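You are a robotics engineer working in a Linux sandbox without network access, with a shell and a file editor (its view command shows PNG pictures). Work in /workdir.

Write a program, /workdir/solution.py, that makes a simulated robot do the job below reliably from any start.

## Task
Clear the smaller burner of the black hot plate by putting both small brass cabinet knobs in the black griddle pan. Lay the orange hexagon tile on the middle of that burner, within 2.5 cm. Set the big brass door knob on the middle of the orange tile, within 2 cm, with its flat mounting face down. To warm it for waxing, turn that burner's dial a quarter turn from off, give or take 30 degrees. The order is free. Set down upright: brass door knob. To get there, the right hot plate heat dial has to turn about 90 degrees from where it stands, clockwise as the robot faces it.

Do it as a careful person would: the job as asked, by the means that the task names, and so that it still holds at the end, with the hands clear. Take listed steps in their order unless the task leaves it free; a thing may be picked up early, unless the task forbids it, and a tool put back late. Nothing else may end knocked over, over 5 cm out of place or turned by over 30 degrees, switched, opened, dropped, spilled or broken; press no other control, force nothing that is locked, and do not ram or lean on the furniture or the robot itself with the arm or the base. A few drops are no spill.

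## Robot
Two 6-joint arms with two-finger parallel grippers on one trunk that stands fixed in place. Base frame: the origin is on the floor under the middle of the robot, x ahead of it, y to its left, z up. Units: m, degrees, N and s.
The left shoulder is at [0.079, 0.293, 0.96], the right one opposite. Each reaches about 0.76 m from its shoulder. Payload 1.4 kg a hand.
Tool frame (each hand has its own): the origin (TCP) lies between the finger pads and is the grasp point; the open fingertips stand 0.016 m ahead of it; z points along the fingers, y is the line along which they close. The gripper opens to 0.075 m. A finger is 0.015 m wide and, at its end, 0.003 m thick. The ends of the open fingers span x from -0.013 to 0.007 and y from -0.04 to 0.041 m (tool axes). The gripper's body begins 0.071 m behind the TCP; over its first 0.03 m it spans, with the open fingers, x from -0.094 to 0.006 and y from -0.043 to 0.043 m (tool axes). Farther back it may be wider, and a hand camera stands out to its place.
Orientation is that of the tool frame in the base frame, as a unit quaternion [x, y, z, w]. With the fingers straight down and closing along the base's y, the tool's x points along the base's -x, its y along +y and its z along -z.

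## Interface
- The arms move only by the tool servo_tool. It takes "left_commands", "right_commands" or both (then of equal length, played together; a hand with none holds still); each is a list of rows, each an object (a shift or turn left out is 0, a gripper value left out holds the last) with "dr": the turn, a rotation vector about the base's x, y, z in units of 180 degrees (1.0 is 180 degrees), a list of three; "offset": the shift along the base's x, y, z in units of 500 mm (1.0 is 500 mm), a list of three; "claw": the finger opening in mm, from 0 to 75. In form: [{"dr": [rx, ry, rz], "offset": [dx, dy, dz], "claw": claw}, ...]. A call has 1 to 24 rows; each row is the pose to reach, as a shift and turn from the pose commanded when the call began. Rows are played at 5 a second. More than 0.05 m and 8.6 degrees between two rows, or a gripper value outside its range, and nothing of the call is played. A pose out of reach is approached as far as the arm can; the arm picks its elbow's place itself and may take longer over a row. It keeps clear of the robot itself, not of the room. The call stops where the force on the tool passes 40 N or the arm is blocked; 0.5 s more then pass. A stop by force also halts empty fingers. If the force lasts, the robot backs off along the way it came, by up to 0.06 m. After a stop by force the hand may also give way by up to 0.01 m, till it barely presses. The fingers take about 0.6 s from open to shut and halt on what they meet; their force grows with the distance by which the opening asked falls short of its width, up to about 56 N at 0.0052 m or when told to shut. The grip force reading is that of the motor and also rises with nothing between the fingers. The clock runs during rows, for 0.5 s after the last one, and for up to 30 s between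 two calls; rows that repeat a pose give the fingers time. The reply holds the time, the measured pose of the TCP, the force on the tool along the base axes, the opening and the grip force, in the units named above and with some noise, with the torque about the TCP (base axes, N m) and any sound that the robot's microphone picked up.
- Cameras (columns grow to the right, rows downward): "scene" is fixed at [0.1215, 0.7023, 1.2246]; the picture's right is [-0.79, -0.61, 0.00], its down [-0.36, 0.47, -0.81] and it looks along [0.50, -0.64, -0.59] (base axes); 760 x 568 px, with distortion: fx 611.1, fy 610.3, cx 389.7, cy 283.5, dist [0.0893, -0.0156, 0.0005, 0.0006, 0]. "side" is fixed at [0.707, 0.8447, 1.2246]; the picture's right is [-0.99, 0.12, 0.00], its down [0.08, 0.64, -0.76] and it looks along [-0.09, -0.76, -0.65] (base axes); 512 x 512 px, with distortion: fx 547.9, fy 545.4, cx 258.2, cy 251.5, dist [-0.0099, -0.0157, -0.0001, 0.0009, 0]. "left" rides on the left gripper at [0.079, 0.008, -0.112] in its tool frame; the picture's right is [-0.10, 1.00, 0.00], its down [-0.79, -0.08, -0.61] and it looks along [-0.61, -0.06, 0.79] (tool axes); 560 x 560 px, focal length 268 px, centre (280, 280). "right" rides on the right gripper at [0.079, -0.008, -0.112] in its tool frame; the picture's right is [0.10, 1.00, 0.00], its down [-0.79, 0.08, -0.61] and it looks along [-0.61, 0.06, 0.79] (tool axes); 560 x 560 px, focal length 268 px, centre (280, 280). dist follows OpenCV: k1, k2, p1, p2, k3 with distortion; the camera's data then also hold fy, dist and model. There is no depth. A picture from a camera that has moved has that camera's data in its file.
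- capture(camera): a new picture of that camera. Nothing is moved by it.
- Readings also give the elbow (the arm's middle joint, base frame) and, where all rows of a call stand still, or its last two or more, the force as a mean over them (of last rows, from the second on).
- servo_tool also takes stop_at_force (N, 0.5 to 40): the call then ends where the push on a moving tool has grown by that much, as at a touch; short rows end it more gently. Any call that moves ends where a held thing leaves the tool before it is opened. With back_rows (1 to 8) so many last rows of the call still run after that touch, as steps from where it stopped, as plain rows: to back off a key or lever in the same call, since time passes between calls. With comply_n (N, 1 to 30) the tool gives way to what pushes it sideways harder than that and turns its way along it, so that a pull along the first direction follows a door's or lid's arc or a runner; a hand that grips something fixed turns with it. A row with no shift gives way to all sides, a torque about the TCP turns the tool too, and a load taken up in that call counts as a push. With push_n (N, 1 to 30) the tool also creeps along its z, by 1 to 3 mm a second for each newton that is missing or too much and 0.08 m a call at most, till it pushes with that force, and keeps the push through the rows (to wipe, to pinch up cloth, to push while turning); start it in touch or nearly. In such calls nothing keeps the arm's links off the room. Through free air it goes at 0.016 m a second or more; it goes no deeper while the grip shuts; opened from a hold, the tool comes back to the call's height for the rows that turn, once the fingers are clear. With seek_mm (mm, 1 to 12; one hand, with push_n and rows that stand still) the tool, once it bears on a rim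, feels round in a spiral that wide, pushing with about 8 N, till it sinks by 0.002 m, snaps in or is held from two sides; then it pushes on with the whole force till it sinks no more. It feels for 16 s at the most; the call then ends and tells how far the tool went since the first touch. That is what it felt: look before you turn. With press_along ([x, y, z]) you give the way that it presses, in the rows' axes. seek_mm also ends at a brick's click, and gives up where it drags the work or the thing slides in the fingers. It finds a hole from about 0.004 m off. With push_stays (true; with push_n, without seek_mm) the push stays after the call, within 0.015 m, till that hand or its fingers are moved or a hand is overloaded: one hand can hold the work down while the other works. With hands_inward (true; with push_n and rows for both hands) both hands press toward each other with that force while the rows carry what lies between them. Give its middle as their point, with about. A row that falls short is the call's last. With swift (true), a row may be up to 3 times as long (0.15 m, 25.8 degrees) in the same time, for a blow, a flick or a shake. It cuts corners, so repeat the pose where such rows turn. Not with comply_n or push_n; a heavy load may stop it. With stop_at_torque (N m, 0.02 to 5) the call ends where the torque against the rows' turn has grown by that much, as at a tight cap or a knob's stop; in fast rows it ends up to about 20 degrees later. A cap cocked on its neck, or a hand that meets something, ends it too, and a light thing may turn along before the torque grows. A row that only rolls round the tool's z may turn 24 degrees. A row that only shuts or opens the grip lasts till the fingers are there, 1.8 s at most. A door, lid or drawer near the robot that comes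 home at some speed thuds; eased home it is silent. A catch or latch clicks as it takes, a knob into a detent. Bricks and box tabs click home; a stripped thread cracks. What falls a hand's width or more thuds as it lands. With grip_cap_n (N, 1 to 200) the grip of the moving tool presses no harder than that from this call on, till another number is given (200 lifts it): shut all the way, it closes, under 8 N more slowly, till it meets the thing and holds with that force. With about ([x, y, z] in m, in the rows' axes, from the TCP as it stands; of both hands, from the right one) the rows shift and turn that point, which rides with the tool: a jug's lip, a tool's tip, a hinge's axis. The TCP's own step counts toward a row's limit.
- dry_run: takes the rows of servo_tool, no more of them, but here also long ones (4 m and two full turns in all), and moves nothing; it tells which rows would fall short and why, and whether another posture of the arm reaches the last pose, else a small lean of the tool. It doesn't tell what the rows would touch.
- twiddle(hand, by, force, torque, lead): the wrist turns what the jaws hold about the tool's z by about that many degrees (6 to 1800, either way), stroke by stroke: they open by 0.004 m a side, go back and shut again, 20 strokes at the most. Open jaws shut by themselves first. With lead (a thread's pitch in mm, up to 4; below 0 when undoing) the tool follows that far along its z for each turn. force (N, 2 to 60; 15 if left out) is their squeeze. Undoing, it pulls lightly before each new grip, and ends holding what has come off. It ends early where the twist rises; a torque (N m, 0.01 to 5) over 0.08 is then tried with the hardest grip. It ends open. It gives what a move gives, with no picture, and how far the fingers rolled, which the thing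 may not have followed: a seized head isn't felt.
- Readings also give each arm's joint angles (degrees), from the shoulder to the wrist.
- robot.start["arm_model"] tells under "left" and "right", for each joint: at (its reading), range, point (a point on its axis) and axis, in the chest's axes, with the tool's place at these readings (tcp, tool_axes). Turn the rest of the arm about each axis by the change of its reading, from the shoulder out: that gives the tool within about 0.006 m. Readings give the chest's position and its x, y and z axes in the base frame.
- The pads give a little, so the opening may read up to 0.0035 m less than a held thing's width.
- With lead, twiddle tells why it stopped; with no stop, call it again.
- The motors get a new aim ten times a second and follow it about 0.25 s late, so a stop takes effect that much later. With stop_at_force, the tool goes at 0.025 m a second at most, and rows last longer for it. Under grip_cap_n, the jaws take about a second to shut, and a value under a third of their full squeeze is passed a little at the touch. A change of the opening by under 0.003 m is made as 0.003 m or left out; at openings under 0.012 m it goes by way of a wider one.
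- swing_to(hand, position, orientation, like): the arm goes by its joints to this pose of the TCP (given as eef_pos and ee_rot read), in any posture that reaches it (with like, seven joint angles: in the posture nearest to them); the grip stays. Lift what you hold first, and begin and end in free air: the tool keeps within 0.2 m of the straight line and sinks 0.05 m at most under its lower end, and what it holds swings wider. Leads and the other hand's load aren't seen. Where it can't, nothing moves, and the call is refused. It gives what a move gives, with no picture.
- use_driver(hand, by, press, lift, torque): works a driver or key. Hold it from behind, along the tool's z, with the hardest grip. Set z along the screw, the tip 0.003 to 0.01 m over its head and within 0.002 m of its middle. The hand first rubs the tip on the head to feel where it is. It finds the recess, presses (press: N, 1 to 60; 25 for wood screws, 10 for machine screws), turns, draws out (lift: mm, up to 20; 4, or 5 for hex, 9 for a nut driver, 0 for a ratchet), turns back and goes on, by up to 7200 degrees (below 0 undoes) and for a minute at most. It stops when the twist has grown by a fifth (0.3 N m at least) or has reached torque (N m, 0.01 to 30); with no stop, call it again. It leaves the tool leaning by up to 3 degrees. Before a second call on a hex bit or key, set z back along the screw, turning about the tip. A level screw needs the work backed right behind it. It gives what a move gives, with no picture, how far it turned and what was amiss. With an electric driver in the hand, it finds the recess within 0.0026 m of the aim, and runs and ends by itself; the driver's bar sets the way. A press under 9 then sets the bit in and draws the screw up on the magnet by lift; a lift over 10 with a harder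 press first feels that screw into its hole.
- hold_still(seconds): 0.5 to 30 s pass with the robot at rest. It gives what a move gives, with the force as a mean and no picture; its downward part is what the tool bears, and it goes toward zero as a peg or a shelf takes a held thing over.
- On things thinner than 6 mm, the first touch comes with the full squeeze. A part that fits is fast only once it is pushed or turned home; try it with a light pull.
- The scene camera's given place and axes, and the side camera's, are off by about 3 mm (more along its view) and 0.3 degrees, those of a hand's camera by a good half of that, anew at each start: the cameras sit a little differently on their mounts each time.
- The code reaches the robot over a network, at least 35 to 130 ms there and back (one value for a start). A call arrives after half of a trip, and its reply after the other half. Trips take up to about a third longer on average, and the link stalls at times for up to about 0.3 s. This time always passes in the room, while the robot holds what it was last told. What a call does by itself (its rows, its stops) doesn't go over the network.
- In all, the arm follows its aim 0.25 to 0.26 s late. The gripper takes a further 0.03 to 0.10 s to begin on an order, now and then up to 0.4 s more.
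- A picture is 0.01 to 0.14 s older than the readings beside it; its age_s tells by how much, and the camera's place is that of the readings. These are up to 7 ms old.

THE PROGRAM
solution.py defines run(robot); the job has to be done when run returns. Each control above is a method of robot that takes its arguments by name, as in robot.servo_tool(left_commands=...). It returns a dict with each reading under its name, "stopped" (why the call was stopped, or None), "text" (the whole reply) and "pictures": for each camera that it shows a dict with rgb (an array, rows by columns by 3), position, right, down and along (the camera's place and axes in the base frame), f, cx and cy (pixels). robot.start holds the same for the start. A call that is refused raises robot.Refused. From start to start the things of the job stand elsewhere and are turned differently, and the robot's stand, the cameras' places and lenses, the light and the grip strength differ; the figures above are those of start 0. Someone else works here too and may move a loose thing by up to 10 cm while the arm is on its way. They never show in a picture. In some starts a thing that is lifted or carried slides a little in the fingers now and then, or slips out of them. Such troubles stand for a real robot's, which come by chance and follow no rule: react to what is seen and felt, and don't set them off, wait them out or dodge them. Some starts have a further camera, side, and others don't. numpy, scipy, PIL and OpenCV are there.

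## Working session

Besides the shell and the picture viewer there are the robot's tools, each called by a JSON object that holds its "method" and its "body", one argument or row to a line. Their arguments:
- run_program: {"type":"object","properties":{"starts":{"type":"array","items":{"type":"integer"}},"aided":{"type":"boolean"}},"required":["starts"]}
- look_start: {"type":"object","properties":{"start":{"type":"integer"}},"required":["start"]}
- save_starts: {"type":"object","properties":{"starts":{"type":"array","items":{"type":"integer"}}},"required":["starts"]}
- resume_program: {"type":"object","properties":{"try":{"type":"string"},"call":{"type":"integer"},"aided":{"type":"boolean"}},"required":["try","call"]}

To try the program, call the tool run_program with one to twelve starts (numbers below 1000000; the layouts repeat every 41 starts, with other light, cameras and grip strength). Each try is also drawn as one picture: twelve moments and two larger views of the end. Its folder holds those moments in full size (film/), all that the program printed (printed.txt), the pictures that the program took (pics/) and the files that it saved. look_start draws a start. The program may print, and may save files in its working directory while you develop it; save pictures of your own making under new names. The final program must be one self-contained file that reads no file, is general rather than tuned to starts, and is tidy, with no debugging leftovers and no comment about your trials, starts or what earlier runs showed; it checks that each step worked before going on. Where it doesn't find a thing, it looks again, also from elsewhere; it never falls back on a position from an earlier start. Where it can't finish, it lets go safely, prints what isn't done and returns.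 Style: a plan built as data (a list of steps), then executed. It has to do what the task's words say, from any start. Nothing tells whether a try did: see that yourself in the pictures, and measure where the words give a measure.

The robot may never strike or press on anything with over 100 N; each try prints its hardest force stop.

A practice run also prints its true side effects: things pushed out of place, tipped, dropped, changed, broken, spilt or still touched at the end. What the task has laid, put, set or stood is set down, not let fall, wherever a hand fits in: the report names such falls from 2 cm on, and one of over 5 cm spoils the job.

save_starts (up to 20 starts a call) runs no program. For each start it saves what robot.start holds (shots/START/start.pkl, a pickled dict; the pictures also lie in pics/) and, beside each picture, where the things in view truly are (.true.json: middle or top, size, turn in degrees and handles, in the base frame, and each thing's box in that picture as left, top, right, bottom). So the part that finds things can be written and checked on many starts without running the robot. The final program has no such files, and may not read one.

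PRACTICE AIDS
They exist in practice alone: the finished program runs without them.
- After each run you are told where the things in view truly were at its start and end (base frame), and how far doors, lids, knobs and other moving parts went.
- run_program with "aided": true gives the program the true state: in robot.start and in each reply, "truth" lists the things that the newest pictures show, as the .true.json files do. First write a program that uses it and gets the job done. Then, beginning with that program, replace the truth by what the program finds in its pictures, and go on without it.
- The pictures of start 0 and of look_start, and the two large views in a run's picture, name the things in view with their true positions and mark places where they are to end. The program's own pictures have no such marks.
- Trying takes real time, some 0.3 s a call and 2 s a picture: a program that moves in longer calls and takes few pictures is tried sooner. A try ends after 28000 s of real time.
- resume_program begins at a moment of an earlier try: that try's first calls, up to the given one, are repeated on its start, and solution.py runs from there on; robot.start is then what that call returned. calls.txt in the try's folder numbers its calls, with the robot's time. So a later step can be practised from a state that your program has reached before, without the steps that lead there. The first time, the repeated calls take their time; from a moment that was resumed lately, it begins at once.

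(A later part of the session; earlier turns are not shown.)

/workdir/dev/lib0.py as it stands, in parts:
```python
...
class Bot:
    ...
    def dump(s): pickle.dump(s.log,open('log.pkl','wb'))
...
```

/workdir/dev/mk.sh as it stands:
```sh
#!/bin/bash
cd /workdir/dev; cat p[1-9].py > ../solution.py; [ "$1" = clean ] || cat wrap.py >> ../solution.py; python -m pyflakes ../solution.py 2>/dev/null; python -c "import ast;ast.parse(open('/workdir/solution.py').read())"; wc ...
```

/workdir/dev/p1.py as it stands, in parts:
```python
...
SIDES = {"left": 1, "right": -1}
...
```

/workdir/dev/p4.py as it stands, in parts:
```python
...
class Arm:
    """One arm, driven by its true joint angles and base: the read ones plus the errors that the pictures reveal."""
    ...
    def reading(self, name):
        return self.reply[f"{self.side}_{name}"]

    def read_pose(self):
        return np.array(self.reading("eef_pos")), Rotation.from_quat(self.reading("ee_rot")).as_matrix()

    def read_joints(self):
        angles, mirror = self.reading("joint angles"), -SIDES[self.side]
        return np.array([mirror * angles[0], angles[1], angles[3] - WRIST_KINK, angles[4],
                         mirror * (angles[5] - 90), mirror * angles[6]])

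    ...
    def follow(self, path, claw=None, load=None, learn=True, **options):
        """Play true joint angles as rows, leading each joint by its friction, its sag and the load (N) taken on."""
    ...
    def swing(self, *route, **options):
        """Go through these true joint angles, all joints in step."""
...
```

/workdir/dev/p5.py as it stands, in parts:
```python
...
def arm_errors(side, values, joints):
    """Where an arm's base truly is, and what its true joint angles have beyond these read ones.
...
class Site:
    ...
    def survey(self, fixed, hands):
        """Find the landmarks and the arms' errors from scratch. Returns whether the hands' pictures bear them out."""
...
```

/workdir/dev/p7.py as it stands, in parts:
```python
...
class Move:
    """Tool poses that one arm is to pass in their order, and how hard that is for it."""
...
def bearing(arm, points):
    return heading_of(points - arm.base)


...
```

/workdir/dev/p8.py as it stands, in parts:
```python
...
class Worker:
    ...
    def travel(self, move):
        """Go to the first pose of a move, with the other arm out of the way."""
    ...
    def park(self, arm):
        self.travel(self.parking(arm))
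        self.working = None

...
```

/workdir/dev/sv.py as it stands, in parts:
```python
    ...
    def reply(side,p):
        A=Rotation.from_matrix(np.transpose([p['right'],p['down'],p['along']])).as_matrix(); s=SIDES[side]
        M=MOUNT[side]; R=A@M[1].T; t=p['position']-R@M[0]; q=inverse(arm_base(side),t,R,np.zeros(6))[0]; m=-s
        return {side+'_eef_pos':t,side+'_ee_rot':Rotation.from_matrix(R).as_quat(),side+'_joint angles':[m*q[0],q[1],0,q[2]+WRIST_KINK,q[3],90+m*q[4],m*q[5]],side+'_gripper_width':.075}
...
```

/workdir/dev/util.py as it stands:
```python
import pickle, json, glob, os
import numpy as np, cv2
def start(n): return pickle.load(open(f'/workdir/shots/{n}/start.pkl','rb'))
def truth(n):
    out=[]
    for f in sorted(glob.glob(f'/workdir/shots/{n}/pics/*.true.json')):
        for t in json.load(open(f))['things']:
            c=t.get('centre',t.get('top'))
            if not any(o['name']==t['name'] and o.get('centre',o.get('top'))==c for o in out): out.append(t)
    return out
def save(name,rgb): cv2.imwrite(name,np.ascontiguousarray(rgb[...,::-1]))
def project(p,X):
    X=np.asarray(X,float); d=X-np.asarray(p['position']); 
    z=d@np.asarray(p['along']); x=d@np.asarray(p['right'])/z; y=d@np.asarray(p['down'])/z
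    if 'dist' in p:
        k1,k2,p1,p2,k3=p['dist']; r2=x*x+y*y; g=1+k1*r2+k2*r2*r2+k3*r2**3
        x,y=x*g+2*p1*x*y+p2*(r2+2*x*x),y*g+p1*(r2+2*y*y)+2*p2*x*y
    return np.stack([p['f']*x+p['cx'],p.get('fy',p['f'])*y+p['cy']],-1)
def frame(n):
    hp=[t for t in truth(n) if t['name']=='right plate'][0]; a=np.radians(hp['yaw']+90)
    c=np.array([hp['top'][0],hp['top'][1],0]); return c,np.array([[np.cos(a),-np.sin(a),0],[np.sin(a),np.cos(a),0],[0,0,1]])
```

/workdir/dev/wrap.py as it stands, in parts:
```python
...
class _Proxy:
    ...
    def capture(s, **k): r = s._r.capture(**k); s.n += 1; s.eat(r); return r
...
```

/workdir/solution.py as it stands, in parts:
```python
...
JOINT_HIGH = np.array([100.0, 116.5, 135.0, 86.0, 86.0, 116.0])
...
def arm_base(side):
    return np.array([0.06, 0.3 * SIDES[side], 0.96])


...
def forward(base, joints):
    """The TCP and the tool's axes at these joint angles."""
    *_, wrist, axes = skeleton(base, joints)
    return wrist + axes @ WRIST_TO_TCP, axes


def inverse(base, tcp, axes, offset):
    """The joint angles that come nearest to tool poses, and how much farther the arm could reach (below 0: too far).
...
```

```bash
cd /workdir/runs/038_start103 && head -8 printed.txt | cut -c1-700; ls film pics; python - <<'EOF'
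import pickle
s=pickle.load(open('/workdir/shots/0/start.pkl','rb'))
print(s['arm_model']['left'])
EOF
```

```text
[0.6119, 0.0049, 0.5766] [28.0, 97.0, 0.0, 60.4, -40.3, 89.6, -0.3] [-3.0, 2.7, 4.4] ['taken']
every row is in reach
[0.6141, 0.0037, 0.5744] [28.0, 97.9, 0.0, 58.4, -39.2, 89.6, -0.1] [-0.1, 0.6, 0.2] ['clock: 102.2', "left joints allow a turn about the tool's z of: [120.0, -120.0]"]
[0.6166, 0.0018, 0.5724] [28.1, 98.9, 0.0, 56.4, -38.1, 89.6, -0.1] [-5.2, 3.8, 5.8] ['clock: 103.0', "left joints allow a turn about the tool's z of: [120.0, -120.0]"]
[0.6189, 0.0007, 0.5697] [28.1, 100.2, 0.0, 54.1, -37.0, 89.6, -0.1] [-3.1, 1.7, 3.6] ['clock: 103.9', "left joints allow a turn about the tool's z of: [120.0, -120.0]"]
[0.6211, -0.0003, 0.5676] [28.0, 101.2, 0.0, 52.0, -36.0, 89.6, -0.1] [-5.8, 4.2, 6.6] ['clock: 104.8', "left joints allow a turn about the tool's z of: [120.0, -120.0]"]
[0.6237, -0.0017, 0.5647] [28.1, 102.8, 0.0, 49.1, -34.7, 89.6, -0.1] [-7.5, 3.1, 6.9] ['clock: 105.6', "left joints allow a turn about the tool's z of: [120.0, -120.0]"]
[0.6267, -0.0033, 0.5624] [28.1, 104.4, 0.0, 46.0, -33.2, 89.6, -0.1] [-6.6, 4.6, 6.5] ['clock: 106.5', "left joints allow a turn about the tool's z of: [120.0, -120.0]"]
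film:
00_0s.png
01_13s.png
02_25s.png
03_35s.png
04_56s.png
05_61s.png
06_74s.png
07_80s.png
08_97s.png
09_103s.png
10_116s.png
11_120s.png

pics:
055_left.json
055_left.png
{'at': [19.17, 36.64, 0.0, 94.32, 48.92, 90.43, 19.04], 'range': [[-148.0, 173.0], [-88.0, 118.0], [0.0, 0.0], [2.0, 175.0], [-88.0, 88.0], [2.0, 178.0], [-118.0, 118.0]], 'point': [[0.06, 0.3, -0.0409], [0.0789, 0.2934, 0.0], [0.0789, 0.2934, 0.0], [0.2277, 0.2417, 0.2118], [0.4396, 0.168, 0.0965], [0.4771, 0.155, 0.0226], [0.4399, 0.1682, -0.0128]], 'axis': [[0.0, 0.0, -1.0], [0.3284, 0.9446, 0.0], [0.0, 0.0, 0.0], [0.3284, 0.9446, 0.0], [0.3284, 0.9446, 0.0], [0.9446, -0.3284, 0.0021], [-0.0044, -0.0064, 1.0]], 'slides': [False, False, False, False, False, False, False], 'tcp': [0.3965, 0.1692, -0.144], 'tool_axes': [[-1.0, 0.0022, -0.0044], [0.0022, 1.0, 0.0065], [0.0044, 0.0064, -1.0]]}
```

View /workdir/runs/038_start103/film.png

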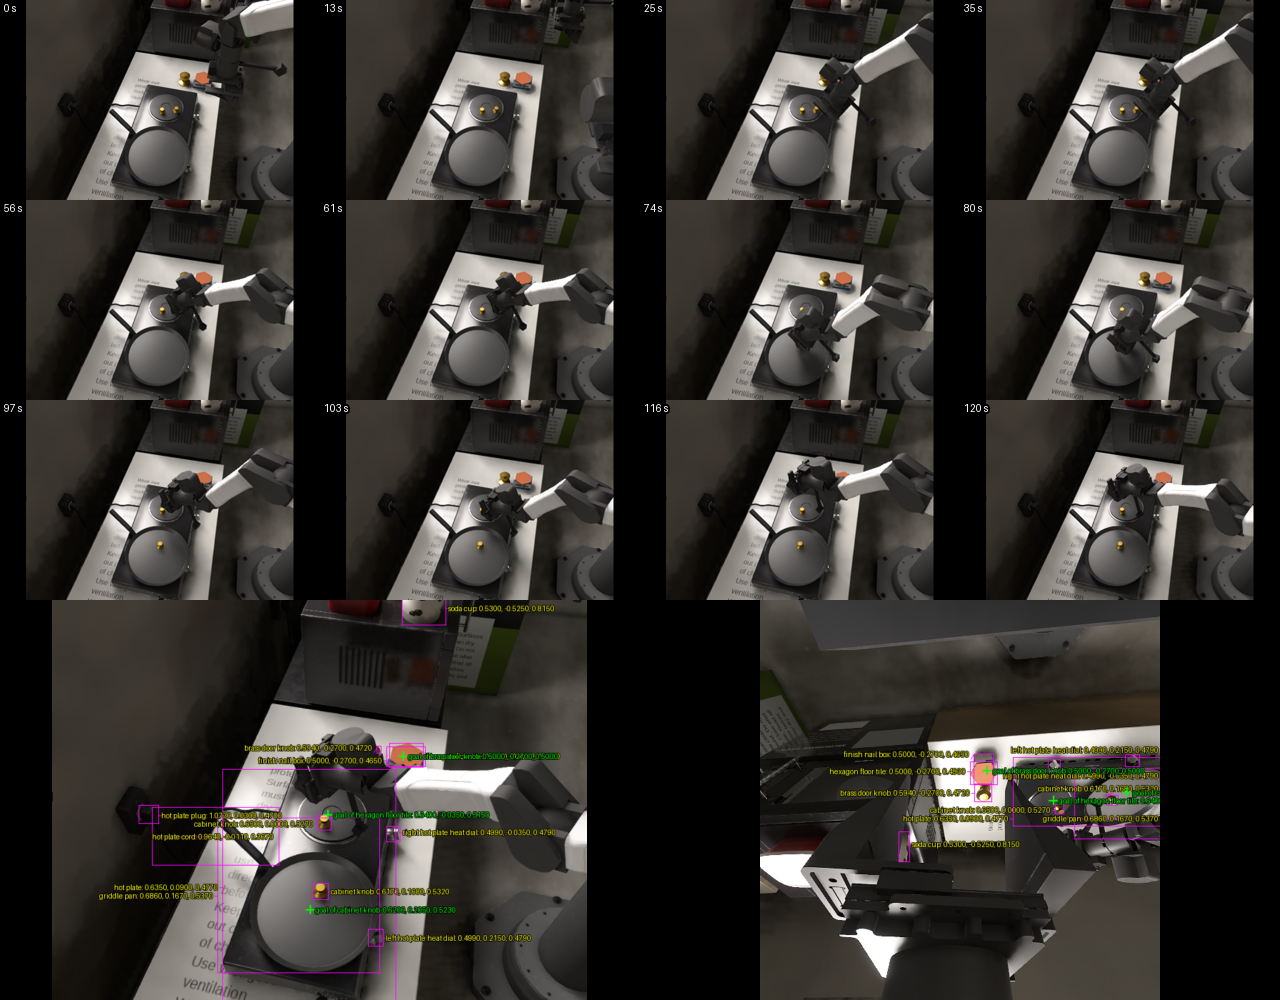

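```bash
cd /workdir/dev && cat p1.py p2.py p3.py p4.py > ../solution.py; cat >> ../solution.py <<'EOF'
np.set_printoptions(precision=1, suppress=True, linewidth=200)
def run(robot):
    arms = {s: Arm(robot, s) for s in SIDES}
    for a in arms.values(): a.swing(np.array([0.0, -8.0, 108.0, 66.0, 0.0, 0.0]))
    for side, swivels in (('left', [20, 0, -10, -20, -28, -36, -44]), ('right', [20, 28, 36, 44])):
        a = arms[side]
        for sw in swivels:
            a.swing(np.array([sw, 80, 50, -60, 0, 0.]), learn=False)
            a.swing(np.array([sw, 102, 24, -65, 0, 0.]), learn=False)
            out = []
            try:
                for lift in np.arange(104, 117, 1.5):
                    a.follow([[sw, lift, 24, -65 - (lift - 102), 0, 0.]], learn=False)
                    q = a.read_joints(); out.append('%.1f/%.1f(%d)' % (lift, q[1], np.linalg.norm(a.reading('contact_force'))))
                    if lift - q[1] > 1.2: break
            except Trouble as t: out.append(str(t))
            print(side, sw, ' '.join(out))
            a.swing(np.array([sw, 80, 50, -60, 0, 0.]), learn=False)
        a.swing(np.array([0.0, -8.0, 108.0, 66.0, 0.0, 0.0]))
EOF
```

```text
(no output)
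```

{"method": "run_program", "body": {
  "starts": [106],
  "aided": true
}}

```text
start 106: the program ran to its end; ended at 165 s after 129 calls; force stops 0; side effects: soda cup was pushed out of place; takeout was pushed out of place; picture: runs/039_start106/film.png
truly, at the start (base frame, m): cabinet knob middle [0.54, 0.18, 0.527], turned 180.0 degrees; griddle pan middle [0.636, 0.367, 0.537], turned -30.0 degrees; cabinet knob middle [0.6, 0.2, 0.527], turned 180.0 degrees; hexagon floor tile middle [0.45, -0.07, 0.493], turned 180.0 degrees; right plate top [0.59, 0.165, 0.515], turned -90.0 degrees; brass door knob middle [0.573, -0.089, 0.472], turned 151.0 degrees; right hot plate heat dial middle [0.449, 0.165, 0.479], turned to 210.0 degrees (shut 210.0, open 0.0); soda cup middle [0.48, -0.325, 0.815], turned 180.0 degrees; finish nail box middle [0.45, -0.07, 0.465], turned 180.0 degrees; takeout box middle [0.65, -0.36, 0.77], turned -90.0 degrees; left hot plate heat dial middle [0.449, 0.415, 0.479], turned to 210.0 degrees (shut 210.0, open 0.0); microwave door middle [0.398, -0.464, 0.591], turned to 0.0 degrees (shut 0.0, open 100.0); hot plate middle [0.585, 0.29, 0.477], turned -90.0 degrees
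truly, at the end (base frame, m): cabinet knob middle [0.54, 0.18, 0.527], turned 180.0 degrees; griddle pan middle [0.636, 0.367, 0.537], turned -30.0 degrees; cabinet knob middle [0.6, 0.2, 0.527], turned 180.0 degrees; hexagon floor tile middle [0.45, -0.07, 0.493], turned 180.0 degrees; right plate top [0.59, 0.165, 0.515], turned -90.0 degrees; brass door knob middle [0.573, -0.089, 0.472], turned 151.0 degrees; right hot plate heat dial middle [0.449, 0.165, 0.479], turned to 210.0 degrees (shut 210.0, open 0.0); soda cup middle [0.589, -0.335, 0.815], turned 133.0 degrees; takeout box middle [0.52, -0.54, 0.76], turned -90.0 degrees; microwave door middle [0.398, -0.464, 0.591], turned to 0.0 degrees (shut 0.0, open 100.0)
truly, parts that move: right hot plate heat dial turns from 210 (shut) to 0 (open) degrees: 210 at the start, 210 to 210 on the way, 210 at the end; left hot plate heat dial turns from 210 (shut) to 0 (open) degrees: 210 at the start, 210 to 210 on the way, 210 at the end; microwave door turns from 0 (shut) to 100 (open) degrees: 0 at the start, 0 to 0 on the way, 0 at the end
left 20 104.0/104.3(13) 105.5/106.1(1) 107.0/107.7(1) 108.5/108.8(5) 110.0/110.0(5) 111.5/110.5(4) 113.0/110.8(8)
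left 0 104.0/103.7(12) 105.5/105.1(8) 107.0/106.8(9) 108.5/108.3(2) 110.0/109.7(13) 111.5/110.7(3) 113.0/111.0(9)
left -10 104.0/103.6(12) 105.5/105.0(7) 107.0/106.8(9) 108.5/108.7(0) 110.0/109.9(10) 111.5/110.9(5) 113.0/111.1(12)
left -20 104.0/104.0(15) 105.5/105.1(0) 107.0/106.8(10) 108.5/108.2(14) 110.0/110.1(7) 111.5/111.3(1) 113.0/111.4(12)
left -28 104.0/104.5(10) 105.5/106.1(2) 107.0/107.8(2) 108.5/108.7(5) 110.0/110.3(5) 111.5/111.6(3) 113.0/111.9(11) 114.5/112.4(7)
left -36 104.0/103.6(14) 105.5/105.5(7) 107.0/107.3(6) 108.5/108.3(9) 110.0/110.0(12) 111.5/111.8(15) 113.0/112.4(8) 114.5/112.7(5)
left -44 104.0/104.5(2) 105.5/105.8(5) 107.0/107.6(8) 108.5/108.8(6) 110.0/110.8(11) 111.5/111.7(2) 113.0/113.3(3) 114.5/113.3(17)
right 20 104.0/103.8(10) 105.5/105.3(6) 107.0/107.1(5) 108.5/108.7(1) 110.0/110.3(4) 111.5/111.6(14) 113.0/113.5(2) 114.5/115.1(8) 116.0/116.4(2)
right 28 104.0/104.4(3) 105.5/105.8(3) 107.0/107.7(3) 108.5/109.0(11) 110.0/110.4(2) 111.5/111.7(10) 113.0/113.0(4) 114.5/114.5(5) 116.0/116.1(10)
right 36 104.0/103.7(3) 105.5/105.7(15) 107.0/107.1(6) 108.5/108.8(12) 110.0/110.3(2) 111.5/112.0(4) 113.0/113.5(2) 114.5/115.2(9) 116.0/116.9(5)
right 44 104.0/104.6(0) 105.5/105.6(6) 107.0/107.2(2) 108.5/109.2(5) 110.0/110.6(2) 111.5/112.1(1) 113.0/113.6(7) 114.5/115.5(8) 116.0/116.6(3)
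```

```bash
cd /workdir/dev && grep -h TEXT ../runs/035_start101/printed.txt | cut -c1-330 | head -3; cat p1.py p2.py p3.py p4.py > ../solution.py; cat >> ../solution.py <<'EOF'
np.set_printoptions(precision=1, suppress=True, linewidth=200)
def run(robot):
    arms = {s: Arm(robot, s) for s in SIDES}
    P = np.array([0.0, -8.0, 108.0, 66.0, 0.0, 0.0])
    for a in arms.values(): a.swing(P)
    for side, other in (('left', 'right'), ('right', 'left')):
        a, b, m = arms[side], arms[other], SIDES[side]
        for sw in (-36 * m, -25 * m):
            a.swing(P + [sw, 0, 0, 0, 0, 0], np.array([sw, 80, 50, -60, 0, 0.]), np.array([sw, 104, 24, -65, 0, 0.]), learn=False)
            out = []
            try:
                for lift in np.arange(107, 117, 1.5):
                    a.follow([[sw, lift, 24, -65 - (lift - 104), 0, 0.]], learn=False)
                    q = a.read_joints(); out.append('%.1f/%.1f(%d)' % (lift, q[1], np.linalg.norm(a.reading('contact_force'))))
                    if lift - q[1] > 1.2: break
            except Trouble as t: out.append(str(t))
            print(side, sw, ' '.join(out))
            if abs(sw) < 30:
                try:
                    b.swing(np.array([60 * m, -20, 112, 30, -35 * m, 0.]), learn=False)
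                    robot.capture(camera=other)
                    b.swing(P, learn=False)
                except Trouble as t: print(t)
            a.swing(np.array([sw, 80, 50, -60, 0, 0.]), P + [sw, 0, 0, 0, 0, 0], learn=False)
        a.swing(P)
EOF
```

```text
      [43] TEXT stops so far: 1, the hardest at 40 N | stopped in row 2 (left hand): the force on the tool passed its limit at 40 N (the readings are from after the stop); the commanded pose is now the measured one [23.1, 116.0, 0.0, 24.7, -20.1, 89.7, 0.8] [0.6513, 0.0463, 0.5327]
      [44] TEXT stops so far: 1, the hardest at 40 N [23.1, 116.0, 0.0, 24.7, -20.1, 89.7, 0.8] [0.651, 0.0461, 0.5323]
      [45] TEXT stops so far: 1, the hardest at 40 N [23.1, 96.8, 0.0, 62.9, -37.9, 89.7, 0.7] [0.6149, 0.0616, 0.5553]
```

{"method": "run_program", "body": {
  "starts": [106,107,9,83],
  "aided": true
}}

```text
start 106: the program ran to its end; ended at 127 s after 52 calls; force stops 0; side effects: none; picture: runs/040_start106/film.png
truly, at the start (base frame, m): cabinet knob middle [0.54, 0.18, 0.527], turned 180.0 degrees; griddle pan middle [0.636, 0.367, 0.537], turned -30.0 degrees; cabinet knob middle [0.6, 0.2, 0.527], turned 180.0 degrees; hexagon floor tile middle [0.45, -0.07, 0.493], turned 180.0 degrees; right plate top [0.59, 0.165, 0.515], turned -90.0 degrees; brass door knob middle [0.573, -0.089, 0.472], turned 151.0 degrees; right hot plate heat dial middle [0.449, 0.165, 0.479], turned to 210.0 degrees (shut 210.0, open 0.0); soda cup middle [0.48, -0.325, 0.815], turned 180.0 degrees; finish nail box middle [0.45, -0.07, 0.465], turned 180.0 degrees; takeout box middle [0.65, -0.36, 0.77], turned -90.0 degrees; left hot plate heat dial middle [0.449, 0.415, 0.479],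 turned to 210.0 degrees (shut 210.0, open 0.0); microwave door middle [0.398, -0.464, 0.591], turned to 0.0 degrees (shut 0.0, open 100.0); hot plate middle [0.585, 0.29, 0.477], turned -90.0 degrees
truly, at the end (base frame, m): cabinet knob middle [0.54, 0.18, 0.527], turned 180.0 degrees; griddle pan middle [0.636, 0.367, 0.537], turned -30.0 degrees; cabinet knob middle [0.6, 0.2, 0.527], turned 180.0 degrees; hexagon floor tile middle [0.45, -0.07, 0.493], turned 180.0 degrees; right plate top [0.59, 0.165, 0.515], turned -90.0 degrees; brass door knob middle [0.573, -0.089, 0.472], turned 151.0 degrees; right hot plate heat dial middle [0.449, 0.165, 0.479], turned to 210.0 degrees (shut 210.0, open 0.0); soda cup middle [0.48, -0.325, 0.815], turned 180.0 degrees; takeout box middle [0.52, -0.54, 0.76], turned -90.0 degrees; microwave door middle [0.398, -0.464, 0.591], turned to 0.0 degrees (shut 0.0, open 100.0); takeout box middle [0.65, -0.36, 0.77], turned -90.0 degrees
truly, parts that move: right hot plate heat dial turns from 210 (shut) to 0 (open) degrees: 210 at the start, 210 to 210 on the way, 210 at the end; left hot plate heat dial turns from 210 (shut) to 0 (open) degrees: 210 at the start, 210 to 210 on the way, 210 at the end; microwave door turns from 0 (shut) to 100 (open) degrees: 0 at the start, 0 to 0 on the way, 0 at the end
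left -36 107.0/107.4(15) 108.5/108.7(2) 110.0/110.5(12) 111.5/112.0(2) 113.0/112.5(3) 114.5/112.7(6)
left -25 107.0/106.3(0) 108.5/107.4(13) 110.0/109.4(13) 111.5/110.9(15) 113.0/112.1(10) 114.5/112.6(4)
right 36 107.0/107.0(10) 108.5/108.6(4) 110.0/109.8(1) 111.5/111.4(12) 113.0/113.2(8) 114.5/114.4(2) 116.0/115.8(2)
right 25 107.0/107.3(1) 108.5/108.6(2) 110.0/110.0(2) 111.5/111.5(2) 113.0/113.3(13) 114.5/114.5(1) 116.0/116.5(2)

start 107: the program ran to its end; ended at 128 s after 54 calls; force stops 0; side effects: none; picture: runs/040_start107/film.png
truly, at the start (base frame, m): cabinet knob middle [0.59, 0.13, 0.527], turned 180.0 degrees; griddle pan middle [0.686, 0.317, 0.537], turned -30.0 degrees; cabinet knob middle [0.65, 0.15, 0.527], turned 180.0 degrees; hexagon floor tile middle [0.5, -0.12, 0.493], turned 180.0 degrees; right plate top [0.64, 0.115, 0.515], turned -90.0 degrees; brass door knob middle [0.623, -0.15, 0.472], turned 165.0 degrees; right hot plate heat dial middle [0.499, 0.115, 0.479], turned to 210.0 degrees (shut 210.0, open 0.0); soda cup middle [0.53, -0.375, 0.815], turned 180.0 degrees; left hot plate heat dial middle [0.499, 0.365, 0.479], turned to 210.0 degrees (shut 210.0, open 0.0); hot plate middle [0.635, 0.24, 0.477], turned -90.0 degrees; finish nail box middle [0.5, -0.12, 0.465], turned 180.0 degrees; takeout box middle [0.7, -0.41, 0.77], turned -90.0 degrees
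truly, at the end (base frame, m): cabinet knob middle [0.59, 0.13, 0.527], turned 180.0 degrees; griddle pan middle [0.686, 0.317, 0.537], turned -30.0 degrees; cabinet knob middle [0.65, 0.15, 0.527], turned 180.0 degrees; hexagon floor tile middle [0.5, -0.12, 0.493], turned 180.0 degrees; right plate top [0.64, 0.115, 0.515], turned -90.0 degrees; brass door knob middle [0.623, -0.15, 0.472], turned 165.0 degrees; right hot plate heat dial middle [0.499, 0.115, 0.479], turned to 210.0 degrees (shut 210.0, open 0.0); soda cup middle [0.53, -0.375, 0.815], turned 180.0 degrees
truly, parts that move: right hot plate heat dial turns from 210 (shut) to 0 (open) degrees: 210 at the start, 210 to 210 on the way, 210 at the end; left hot plate heat dial turns from 210 (shut) to 0 (open) degrees: 210 at the start, 210 to 210 on the way, 210 at the end
left -36 107.0/107.1(6) 108.5/108.4(7) 110.0/109.9(5) 111.5/111.4(1) 113.0/112.7(10) 114.5/114.6(13) 116.0/115.8(12)
left -25 107.0/106.1(5) 108.5/107.6(15) 110.0/109.5(2) 111.5/110.8(13) 113.0/111.9(2) 114.5/113.5(11) 116.0/115.6(14)
right 36 107.0/107.3(1) 108.5/108.8(11) 110.0/110.7(7) 111.5/112.1(8) 113.0/113.6(13) 114.5/114.9(12) 116.0/116.1(14)
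right 25 107.0/107.2(11) 108.5/108.5(5) 110.0/110.3(3) 111.5/112.1(17) 113.0/113.1(2) 114.5/114.6(3) 116.0/116.2(2)

start 9: the program ran to its end; ended at 129 s after 54 calls; force stops 0; side effects: none; picture: runs/040_start9/film.png
truly, at the start (base frame, m): cabinet knob middle [0.49, 0.13, 0.527], turned 180.0 degrees; griddle pan middle [0.586, 0.317, 0.537], turned -30.0 degrees; cabinet knob middle [0.55, 0.15, 0.527], turned 180.0 degrees; hexagon floor tile middle [0.4, -0.12, 0.493], turned 180.0 degrees; right plate top [0.54, 0.115, 0.515], turned -90.0 degrees; brass door knob middle [0.498, -0.176, 0.472], turned 70.0 degrees; right hot plate heat dial middle [0.399, 0.115, 0.479], turned to 210.0 degrees (shut 210.0, open 0.0); soda cup middle [0.43, -0.375, 0.815], turned 180.0 degrees; finish nail box middle [0.4, -0.12, 0.465], turned 180.0 degrees; takeout box middle [0.6, -0.41, 0.77], turned -90.0 degrees; hot plate middle [0.535, 0.24, 0.477], turned -90.0 degrees; left hot plate heat dial middle [0.399, 0.365, 0.479], turned to 210.0 degrees (shut 210.0, open 0.0); microwave door middle [0.348, -0.514, 0.591], turned to 0.0 degrees (shut 0.0, open 100.0)
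truly, at the end (base frame, m): cabinet knob middle [0.49, 0.13, 0.527], turned 180.0 degrees; griddle pan middle [0.586, 0.317, 0.537], turned -30.0 degrees; cabinet knob middle [0.55, 0.15, 0.527], turned 180.0 degrees; hexagon floor tile middle [0.4, -0.12, 0.493], turned 180.0 degrees; right plate top [0.54, 0.115, 0.515], turned -90.0 degrees; brass door knob middle [0.498, -0.176, 0.472], turned 70.0 degrees; right hot plate heat dial middle [0.399, 0.115, 0.479], turned to 210.0 degrees (shut 210.0, open 0.0); soda cup middle [0.43, -0.375, 0.815], turned 180.0 degrees; takeout box middle [0.47, -0.59, 0.76], turned -90.0 degrees; takeout box middle [0.6, -0.41, 0.77], turned -90.0 degrees; microwave door middle [0.348, -0.514, 0.591], turned to 0.0 degrees (shut 0.0, open 100.0)
truly, parts that move: right hot plate heat dial turns from 210 (shut) to 0 (open) degrees: 210 at the start, 210 to 210 on the way, 210 at the end; left hot plate heat dial turns from 210 (shut) to 0 (open) degrees: 210 at the start, 210 to 210 on the way, 210 at the end; microwave door turns from 0 (shut) to 100 (open) degrees: 0 at the start, 0 to 0 on the way, 0 at the end
left -36 107.0/107.0(4) 108.5/108.3(3) 110.0/109.9(8) 111.5/111.8(1) 113.0/113.2(1) 114.5/114.6(4) 116.0/116.4(3)
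left -25 107.0/107.6(14) 108.5/109.0(9) 110.0/110.3(3) 111.5/111.5(5) 113.0/112.9(6) 114.5/114.5(3) 116.0/116.0(1)
right 36 107.0/107.2(13) 108.5/108.8(6) 110.0/110.2(1) 111.5/111.5(2) 113.0/112.9(5) 114.5/114.3(5) 116.0/116.2(1)
right 25 107.0/107.0(1) 108.5/108.6(4) 110.0/110.0(4) 111.5/111.5(2) 113.0/113.1(2) 114.5/114.1(2) 116.0/115.8(3)

start 83: the program ran to its end; ended at 130 s after 54 calls; force stops 0; side effects: none; picture: runs/040_start83/film.png
truly, at the start (base frame, m): cabinet knob middle [0.467, 0.226, 0.527], turned -135.0 degrees; griddle pan middle [0.402, 0.426, 0.537], turned 15.0 degrees; cabinet knob middle [0.495, 0.283, 0.527], turned -135.0 degrees; hexagon floor tile middle [0.58, -0.014, 0.493], turned -135.0 degrees; right plate top [0.513, 0.251, 0.515], turned -45.0 degrees; brass door knob middle [0.655, 0.095, 0.472], turned -87.0 degrees; right hot plate heat dial middle [0.413, 0.151, 0.479], turned to 210.0 degrees (shut 210.0, open 0.0); hot plate middle [0.421, 0.336, 0.477], turned -45.0 degrees; left hot plate heat dial middle [0.236, 0.328, 0.479], turned to 210.0 degrees (shut 210.0, open 0.0)
truly, at the end (base frame, m): cabinet knob middle [0.467, 0.226, 0.527], turned -135.0 degrees; griddle pan middle [0.402, 0.426, 0.537], turned 15.0 degrees; cabinet knob middle [0.495, 0.283, 0.527], turned -135.0 degrees; hexagon floor tile middle [0.58, -0.014, 0.493], turned -135.0 degrees; right plate top [0.513, 0.251, 0.515], turned -45.0 degrees; brass door knob middle [0.655, 0.095, 0.472], turned -87.0 degrees; right hot plate heat dial middle [0.413, 0.151, 0.479], turned to 210.0 degrees (shut 210.0, open 0.0)
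truly, parts that move: right hot plate heat dial turns from 210 (shut) to 0 (open) degrees: 210 at the start, 210 to 210 on the way, 210 at the end; left hot plate heat dial turns from 210 (shut) to 0 (open) degrees: 210 at the start, 210 to 210 on the way, 210 at the end; microwave door turns from 0 (shut) to 100 (open) degrees: 0 at the start, 0 to 0 on the way, 0 at the end
left -36 107.0/107.4(7) 108.5/108.6(2) 110.0/110.1(3) 111.5/111.8(14) 113.0/113.1(10) 114.5/114.3(11) 116.0/116.2(7)
left -25 107.0/106.9(14) 108.5/108.0(4) 110.0/110.1(15) 111.5/111.7(6) 113.0/112.8(3) 114.5/114.6(11) 116.0/115.8(4)
right 36 107.0/106.3(5) 108.5/108.5(9) 110.0/109.6(5) 111.5/111.3(8) 113.0/112.9(8) 114.5/114.7(3) 116.0/116.1(1)
right 25 107.0/106.2(4) 108.5/107.9(10) 110.0/110.0(11) 111.5/111.6(15) 113.0/113.1(11) 114.5/114.6(2) 116.0/115.6(3)
```

```bash
cd /workdir/runs && ls 040_start106/pics 040_start107/pics; python - <<'EOF'
import cv2, glob, numpy as np
ims=[]
for d in ('040_start106','040_start107'):
    fs=sorted(glob.glob(d+'/pics/*.png'))
    ims.append(np.hstack([ (255*(cv2.imread(f)[::-1,::-1]/255.)**.55).astype(np.uint8) for f in fs if 'left' in f or 'right' in f][:2]))
cv2.imwrite('/workdir/dev/c1.png', np.vstack(ims))
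EOF
```

```text
040_start106/pics:
000_left.json
000_left.png
000_right.json
000_right.png
000_scene.json
000_scene.png
000_side.json
000_side.png
029_right.json
029_right.png
063_left.json
063_left.png

040_start107/pics:
000_left.json
000_left.png
000_right.json
000_right.png
000_scene.json
000_scene.png
000_side.json
000_side.png
031_right.json
031_right.png
065_left.json
065_left.png
```

View /workdir/dev/c1.png

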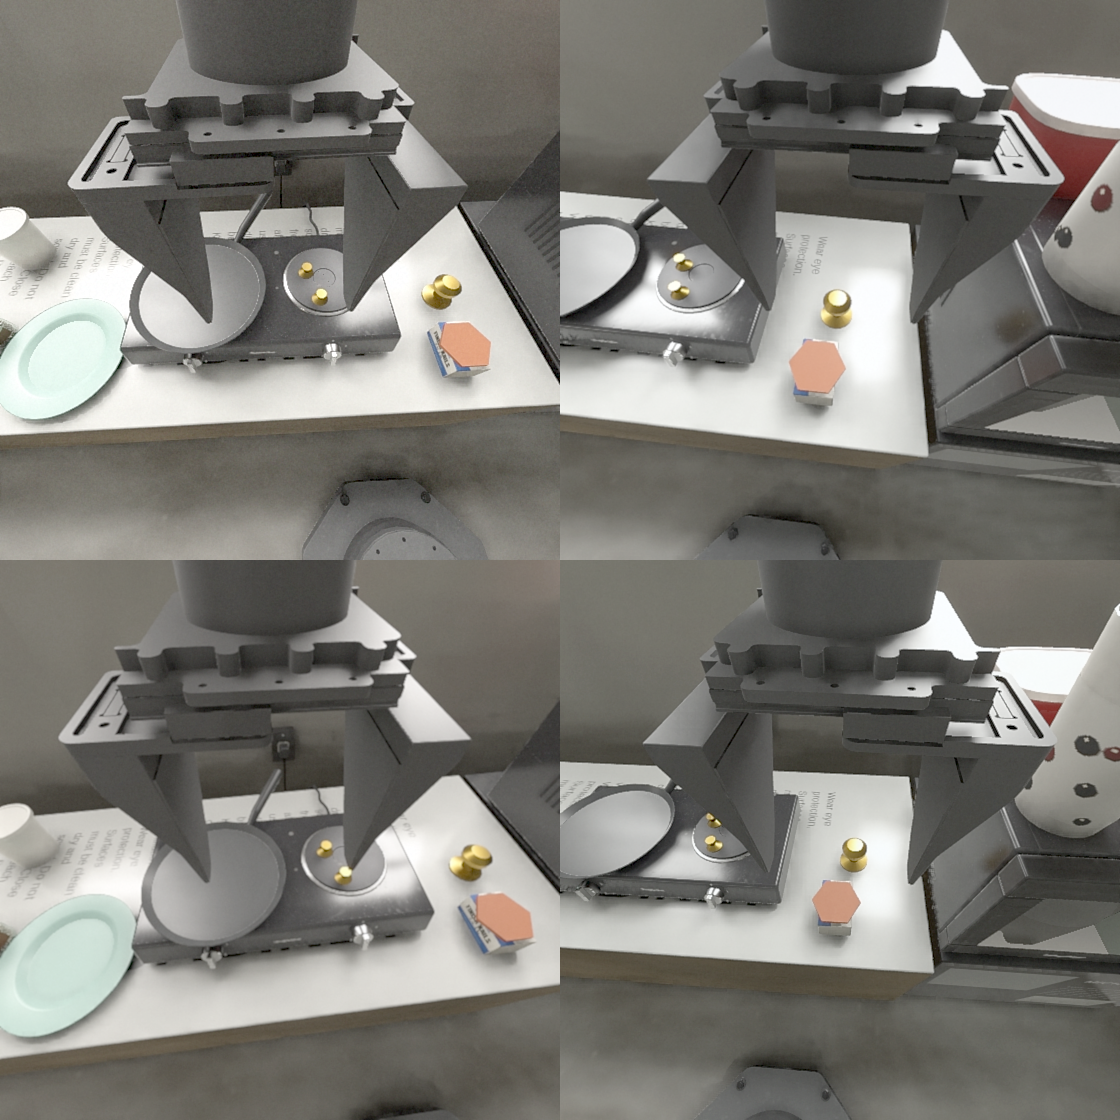

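```bash
cd /workdir/runs && python - <<'EOF'
import cv2, glob, numpy as np
ims=[]
for d in ('040_start106','040_start107'):
    fs=sorted(glob.glob(d+'/pics/*.png'))
    ims.append(np.hstack([ (255*(cv2.imread(f)[::-1,::-1]/255.)**.55).astype(np.uint8) for f in fs if '000_' not in f][:2]))
cv2.imwrite('/workdir/dev/c1.png', np.vstack(ims))
EOF
```

```text
(no output)
```

View /workdir/dev/c1.png

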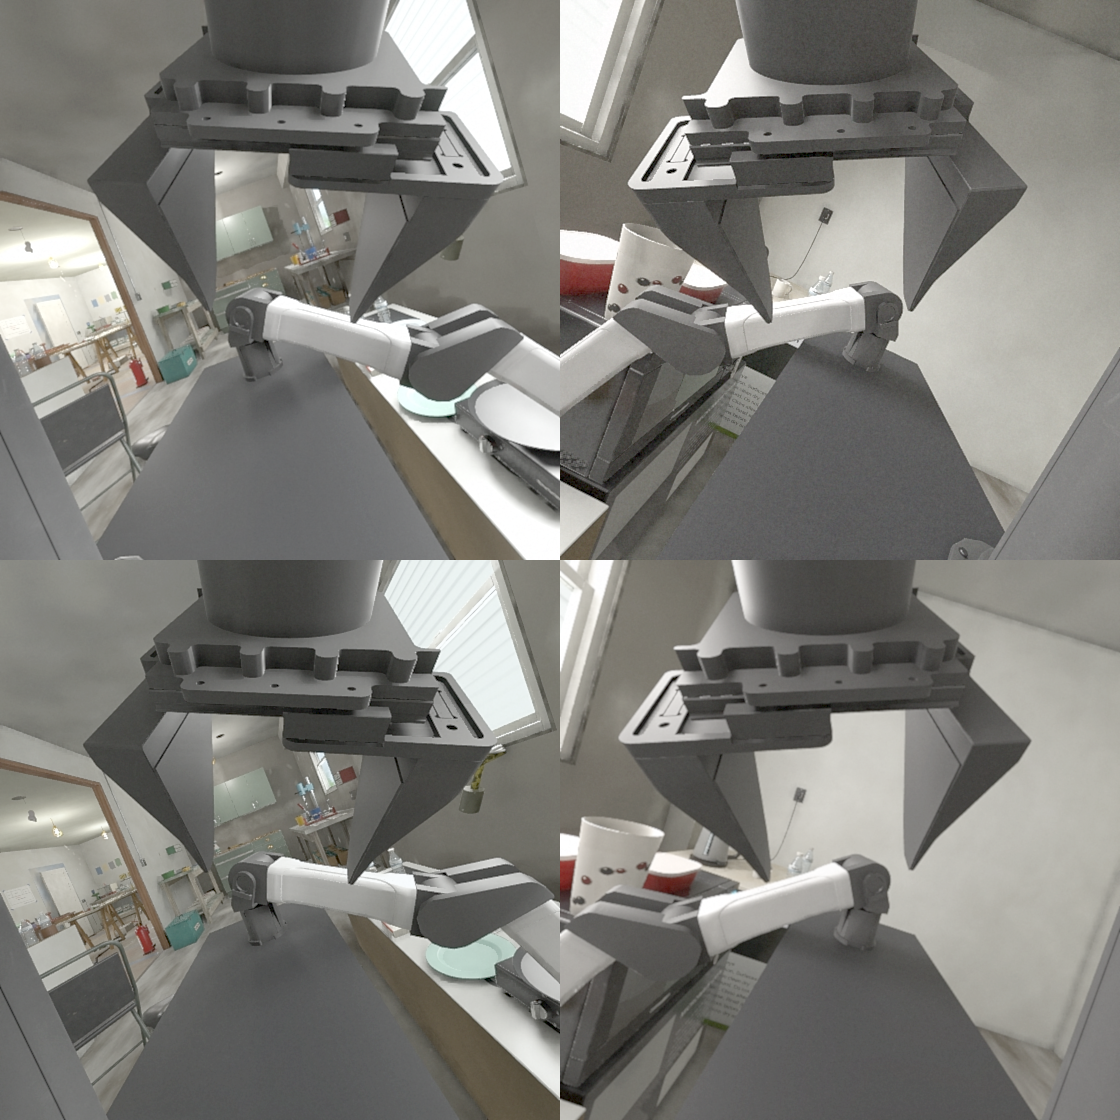

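```bash
cd /workdir/dev && ./mk.sh clean >/dev/null; cp ../solution.py sol_now.py; cat > t20.py <<'EOF'
import pickle, numpy as np
from sol_now import *
np.set_printoptions(precision=2, suppress=True, linewidth=200)
def vals(run): return pickle.load(open(f'/workdir/runs/{run}/upd.pkl','rb'))[-1]['values']
def test(run, side, qs):
    v = vals(run); print(run, side, v[SLOTS[side]], (arm_errors(side, v, HOME)[0] - arm_base(side))*1e3)
    for q in qs:
        q = np.array(q, float); base, off = arm_errors(side, v, q)
        tcp, axes = forward(base, q + off)
        JOINT_HIGH[1] = 170
        j, spare = inverse(arm_base(side), tcp, axes, np.zeros(6))
        print('  ', q, j, spare * 1e3)
test('036_start106', 'left', [(s, l, 24, -75, 0, 0) for s, l in ((20,110.6), (0,110.8), (-10,111.0), (-20,111.3), (-28,111.9), (-36,112.5), (-44,113.3))])
test('036_start106', 'right', [(s, 116, 24, -77, 0, 0) for s in (20, 44)])
test('036_start103', 'left', [(-28, 109.9, 21.6, -27.8, 0, 0), (-28, 110.7, 15.7, -25.2, 0, 0), (-28, 110, 14.5, -24, 0, 0), (-28, 106.6, 13.6, -21.5, 0, 0)])
test('036_start101', 'left', [(-23.1, 116, 11, -20, 0, 0)])
for r in ('107', '9', '83'):
    for side in SIDES: test('036_start' + r, side, [(-25 * SIDES[side], 116, 24, -77, 0, 0)])
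EOF
python t20.py
```

```text
036_start106 left [ 0.25  0.15  0.51  4.92  0.61 -2.62] [27.56  3.62  0.11]
   [ 20.  110.6  24.  -75.    0.    0. ] [ 19.67 117.92   7.   -58.51   0.05  -2.46] -10.816513826533924
   [  0.  110.8  24.  -75.    0.    0. ] [  0.69 118.08   7.   -58.48   1.05  -2.63] -11.158315166347688
   [-10. 111.  24. -75.   0.   0.] [ -8.8  118.33   7.   -58.53   1.54  -2.71] -10.286446317061548
   [-20.  111.3  24.  -75.    0.    0. ] [-18.32 118.72   7.   -58.62   2.02  -2.78] -8.742596622986042
   [-28.  111.9  24.  -75.    0.    0. ] [-25.95 119.4    7.   -58.71   2.39  -2.82] -6.996852215470195
   [-36.  112.5  24.  -75.    0.    0. ] [-33.61 120.12   7.   -58.83   2.73  -2.85] -4.9127574847366295
   [-44.  113.3  24.  -75.    0.    0. ] [-41.29 121.07   7.   -58.98   3.05  -2.87] -2.4997103287413003
036_start106 right [0.05 0.03 0.01 1.85 1.6  0.18] [12.81  1.09 -1.59]
   [ 20. 116.  24. -77.   0.   0.] [ 19.67 123.93   7.   -64.68   1.21   0.2 ] 0.8589311560098789
   [ 44. 116.  24. -77.   0.   0.] [ 43.12 121.72  11.85 -67.32   0.67   0.3 ] 2.756629404530142
036_start103 left [-0.17  0.09  0.25  3.3  -0.68 -0.96] [19.15  1.59 -1.04]
   [-28.  109.9  21.6 -27.8   0.    0. ] [-27.01 116.6    7.   -15.19   0.24  -0.35] -4.8465558043742085
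   [-28.  110.7  15.7 -25.2   0.    0. ] [-27.04 114.6    7.   -15.65   0.24  -0.4 ] -9.52734643664055
   [-28.  110.   14.5 -24.    0.    0. ] [-27.05 113.35   7.   -15.09   0.24  -0.42] -10.408060300001075
   [-28.  106.6  13.6 -21.5   0.    0. ] [-27.08 109.63   7.   -13.14   0.23  -0.46] -11.307634881821516
036_start101 left [ 0.33  0.19  0.04 -0.22 -0.07  0.72] [ 3.55 -0.98  1.12]
   [-23.1 116.   11.  -20.    0.    0. ] [-22.58 118.05   7.   -17.01   0.22   0.64] 0.028703682737329927
036_start107 left [ 0.16  0.11  0.24 -1.48 -1.46  0.77] [-1.05 -3.73  4.02]
   [-25. 116.  24. -77.   0.   0.] [-25.3  114.74  26.52 -78.36  -1.84   0.84] 13.753312208882873
036_start107 right [-0.14 -0.01 -0.08  1.72 -0.26  1.49] [11.62 -2.28  0.35]
   [ 25. 116.  24. -77.   0.   0.] [ 23.99 120.2   14.37 -68.66  -0.94   1.52] 4.050304092816481
036_start9 left [ 0.53  0.22  0.39 -0.78  1.8  -0.28] [3.69 4.54 4.56]
   [-25. 116.  24. -77.   0.   0.] [-23.77 114.99  26.4  -77.2    2.54  -0.37] 13.635063859166351
036_start9 right [ 0.14  0.16  0.16  1.8   0.89 -0.92] [12.93  0.29  3.96]
   [ 25. 116.  24. -77.   0.   0.] [ 24.59 119.37  15.63 -68.62   0.35  -0.93] 4.79299470585659
036_start83 left [-0.07 -0.38  0.16 -0.25 -0.27  0.49] [ 5.36  0.25 -1.65]
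   [-25. 116.  24. -77.   0.   0.] [-24.73 118.12  18.91 -73.09  -0.29   0.56] 7.012404196366173
036_start83 right [ 0.25 -0.16 -0.12 -1.82  0.17  1.82] [-5.66 -3.84  4.37]
   [ 25. 116.  24. -77.   0.   0.] [ 25.18 112.33  31.56 -81.91   0.05   1.81] 19.44393948349743
```

```bash
cd /workdir/runs && for d in 036_*; do echo "$d $(grep ' survey ' $d/printed.txt | tail -1 | sed -E 's/.*True//; s/pan.*corner \[[^]]*\]//')"; done; sed -n 1,200p /workdir/dev/ld.py | head -40
```

```text
036_start101  [641.1  15.3 438.6] 0.3  [-0.   0.  -0.  -0.1 -0.5  0.2] [ 0.   0.   0.  -2.9 -0.1  2.9]
036_start103  [639.3 -37.1 442.3] 0.2  [-0.   0.1  0.   3.2 -0.7 -0.9] [ 0.   0.   0.   1.2  0.5 -1.3]
036_start105  [640.2 -84.3 440.5] 0.2  [ 0.1 -0.  -0.  -2.6  1.3  0.1] [ 0.   0.  -0.  -1.3  1.3 -1.7]
036_start106  [591.8 165.1 438.9] 0.0  [ 0.   0.1  0.1  4.8  0.3 -3. ] [-0.1  0.   0.   1.6  1.9  0.2]
036_start107  [639.  115.8 442.6] 0.0  [-0.   0.   0.  -1.5 -1.6  0.4] [-0.1  0.  -0.   1.4 -0.1  1.7]
036_start116  [541.6 -86.3 439. ] 0.0  [-0.1  0.1  0.   0.6 -3.1  1. ] [ 0.1 -0.1 -0.1 -2.3  1.4 -3.8]
036_start117  [641.1 -35.1 442. ] -0.0  [-0.   0.   0.   0.5 -0.3 -0.4] [-0.   0.  -0.  -3.2  0.6  4.6]
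036_start120  [588.8  67.4 441.1] -0.1  [ 0.  -0.  -0.   2.1  0.7  0.1] [ 0.1  0.   0.  -3.8 -0.7 -1.4]
036_start20  [689.6  64.8 440. ] 0.0  [ 0.  -0.1 -0.1 -1.1 -2.4  3.5] [0.1 0.1 0.1 2.6 1.1 0.4]
036_start83  [512.7 251.  441.6] 44.9  [ 0.  -0.1 -0.1 -0.5 -0.1  0.2] [ 0.2 -0.  -0.  -2.1 -0.   1.8]
036_start9  [540.7 116.5 442.9] -0.0  [-0.   0.   0.  -0.7  1.2 -1.2] [ 0.   0.   0.   1.7  0.9 -1. ]
036_start97  [591.7  14.5 440.9] 0.1  [-0.  -0.  -0.   0.4 -0.4  2.7] [ 0.1  0.1  0.1  3.3  0.4 -4.1]
import glob,os
exec(''.join(open(f'/workdir/dev/p{k}.py').read() for k in range(1,10) if os.path.exists(f'/workdir/dev/p{k}.py')))
from util import start,truth,frame,save
import time,sys
np.set_printoptions(precision=1,suppress=True,linewidth=220)
class Fake:
    def __init__(s,n,side=True):
        s.start=start(n)
        if not side: s.start['pictures'].pop('side',0)
    def capture(s,camera): return s.start
def show(site,v,k=1.0,extra=None):
    im=cv2.resize((255*(v.rgb/255.)**.6*(.6+.4*v.free[...,None])).astype(np.uint8),None,fx=k,fy=k,interpolation=cv2.INTER_CUBIC)
    P=site.tracer([v])(v,site.values[None])[0,:,:2]
    for u in P[v.sample(v.free,P)>0]: cv2.circle(im,tuple(((u+.5)*k).astype(int)),1,(0,255,0),-1)
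    if extra is not None:
        for u in v.pixels(extra): cv2.circle(im,tuple(((u+.5)*k).astype(int)),1,(255,0,255),-1)
    return im[::-1,::-1] if v.camera in SIDES else im
def mont(ims,cols,h=400,name='c1.png'):
    ims=[cv2.resize(i,(int(i.shape[1]*h/i.shape[0]),h),interpolation=cv2.INTER_AREA) for i in ims]
    rows=[np.hstack(ims[i:i+cols]) for i in range(0,len(ims),cols)]; W=max(r.shape[1] for r in rows)
    save(name,np.vstack([np.pad(r,((0,0),(0,W-r.shape[1]),(0,0))) for r in rows]))
_view=Site.view
def _v(s,camera,reply=None):
    if reply is None: return _view(s,camera)
    r=s.robot
    class C: capture=staticmethod(lambda camera:reply)
    s.robot=C; v=_view(s,camera); s.robot=r; return v
Site.view=_v
```

```bash
cd /workdir/dev && ./mk.sh clean >/dev/null; cat >> ../solution.py <<'EOF'
import pickle
def run(robot):
    job = Job(robot); job.survey(0); site = job.site; out = []
    for arm in job.arms[::-1]:
        for point in ([0, 0.25, 0], [0, 0.0, 0]) if arm.side == 'left' else ([0, 0.08, 0],):
            sw = bearing(arm, site.point(np.array(point, float)))
            for k, bend in enumerate((75, 55, 42, 33, 26, 20, 14, 9)):
                lift = 90 + np.degrees(np.arcsin(0.07 / (0.516 * np.cos(np.radians(bend / 2))))) - bend * 0.489
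                q = np.array([sw, lift, bend, 183 - lift - bend - 13.76, 0, 0]) + arm.offset * [0, 0, 0, 0, 1, 1]
                if k == 0: job.travel(Move(arm, *[[x] for x in forward(arm.base, q)], 0.075))
                else: arm.swing(q, learn=False)
                pic = robot.capture(camera=arm.side)
                out.append(dict(side=arm.side, pic=pic['pictures'][arm.side], q=arm.read_joints(), target=arm.target, pose=arm.read_pose(), replies={a.side: {k: w for k, w in a.reply.items() if k not in ('pictures', 'truth', 'arm_model')} for a in job.arms}))
    pickle.dump(dict(values=site.values, spread=site.spread, out=out, truth=robot.start['truth']), open('stretch.pkl', 'wb'))
    job.park(job.working)
EOF
```

```text
(no output)
```

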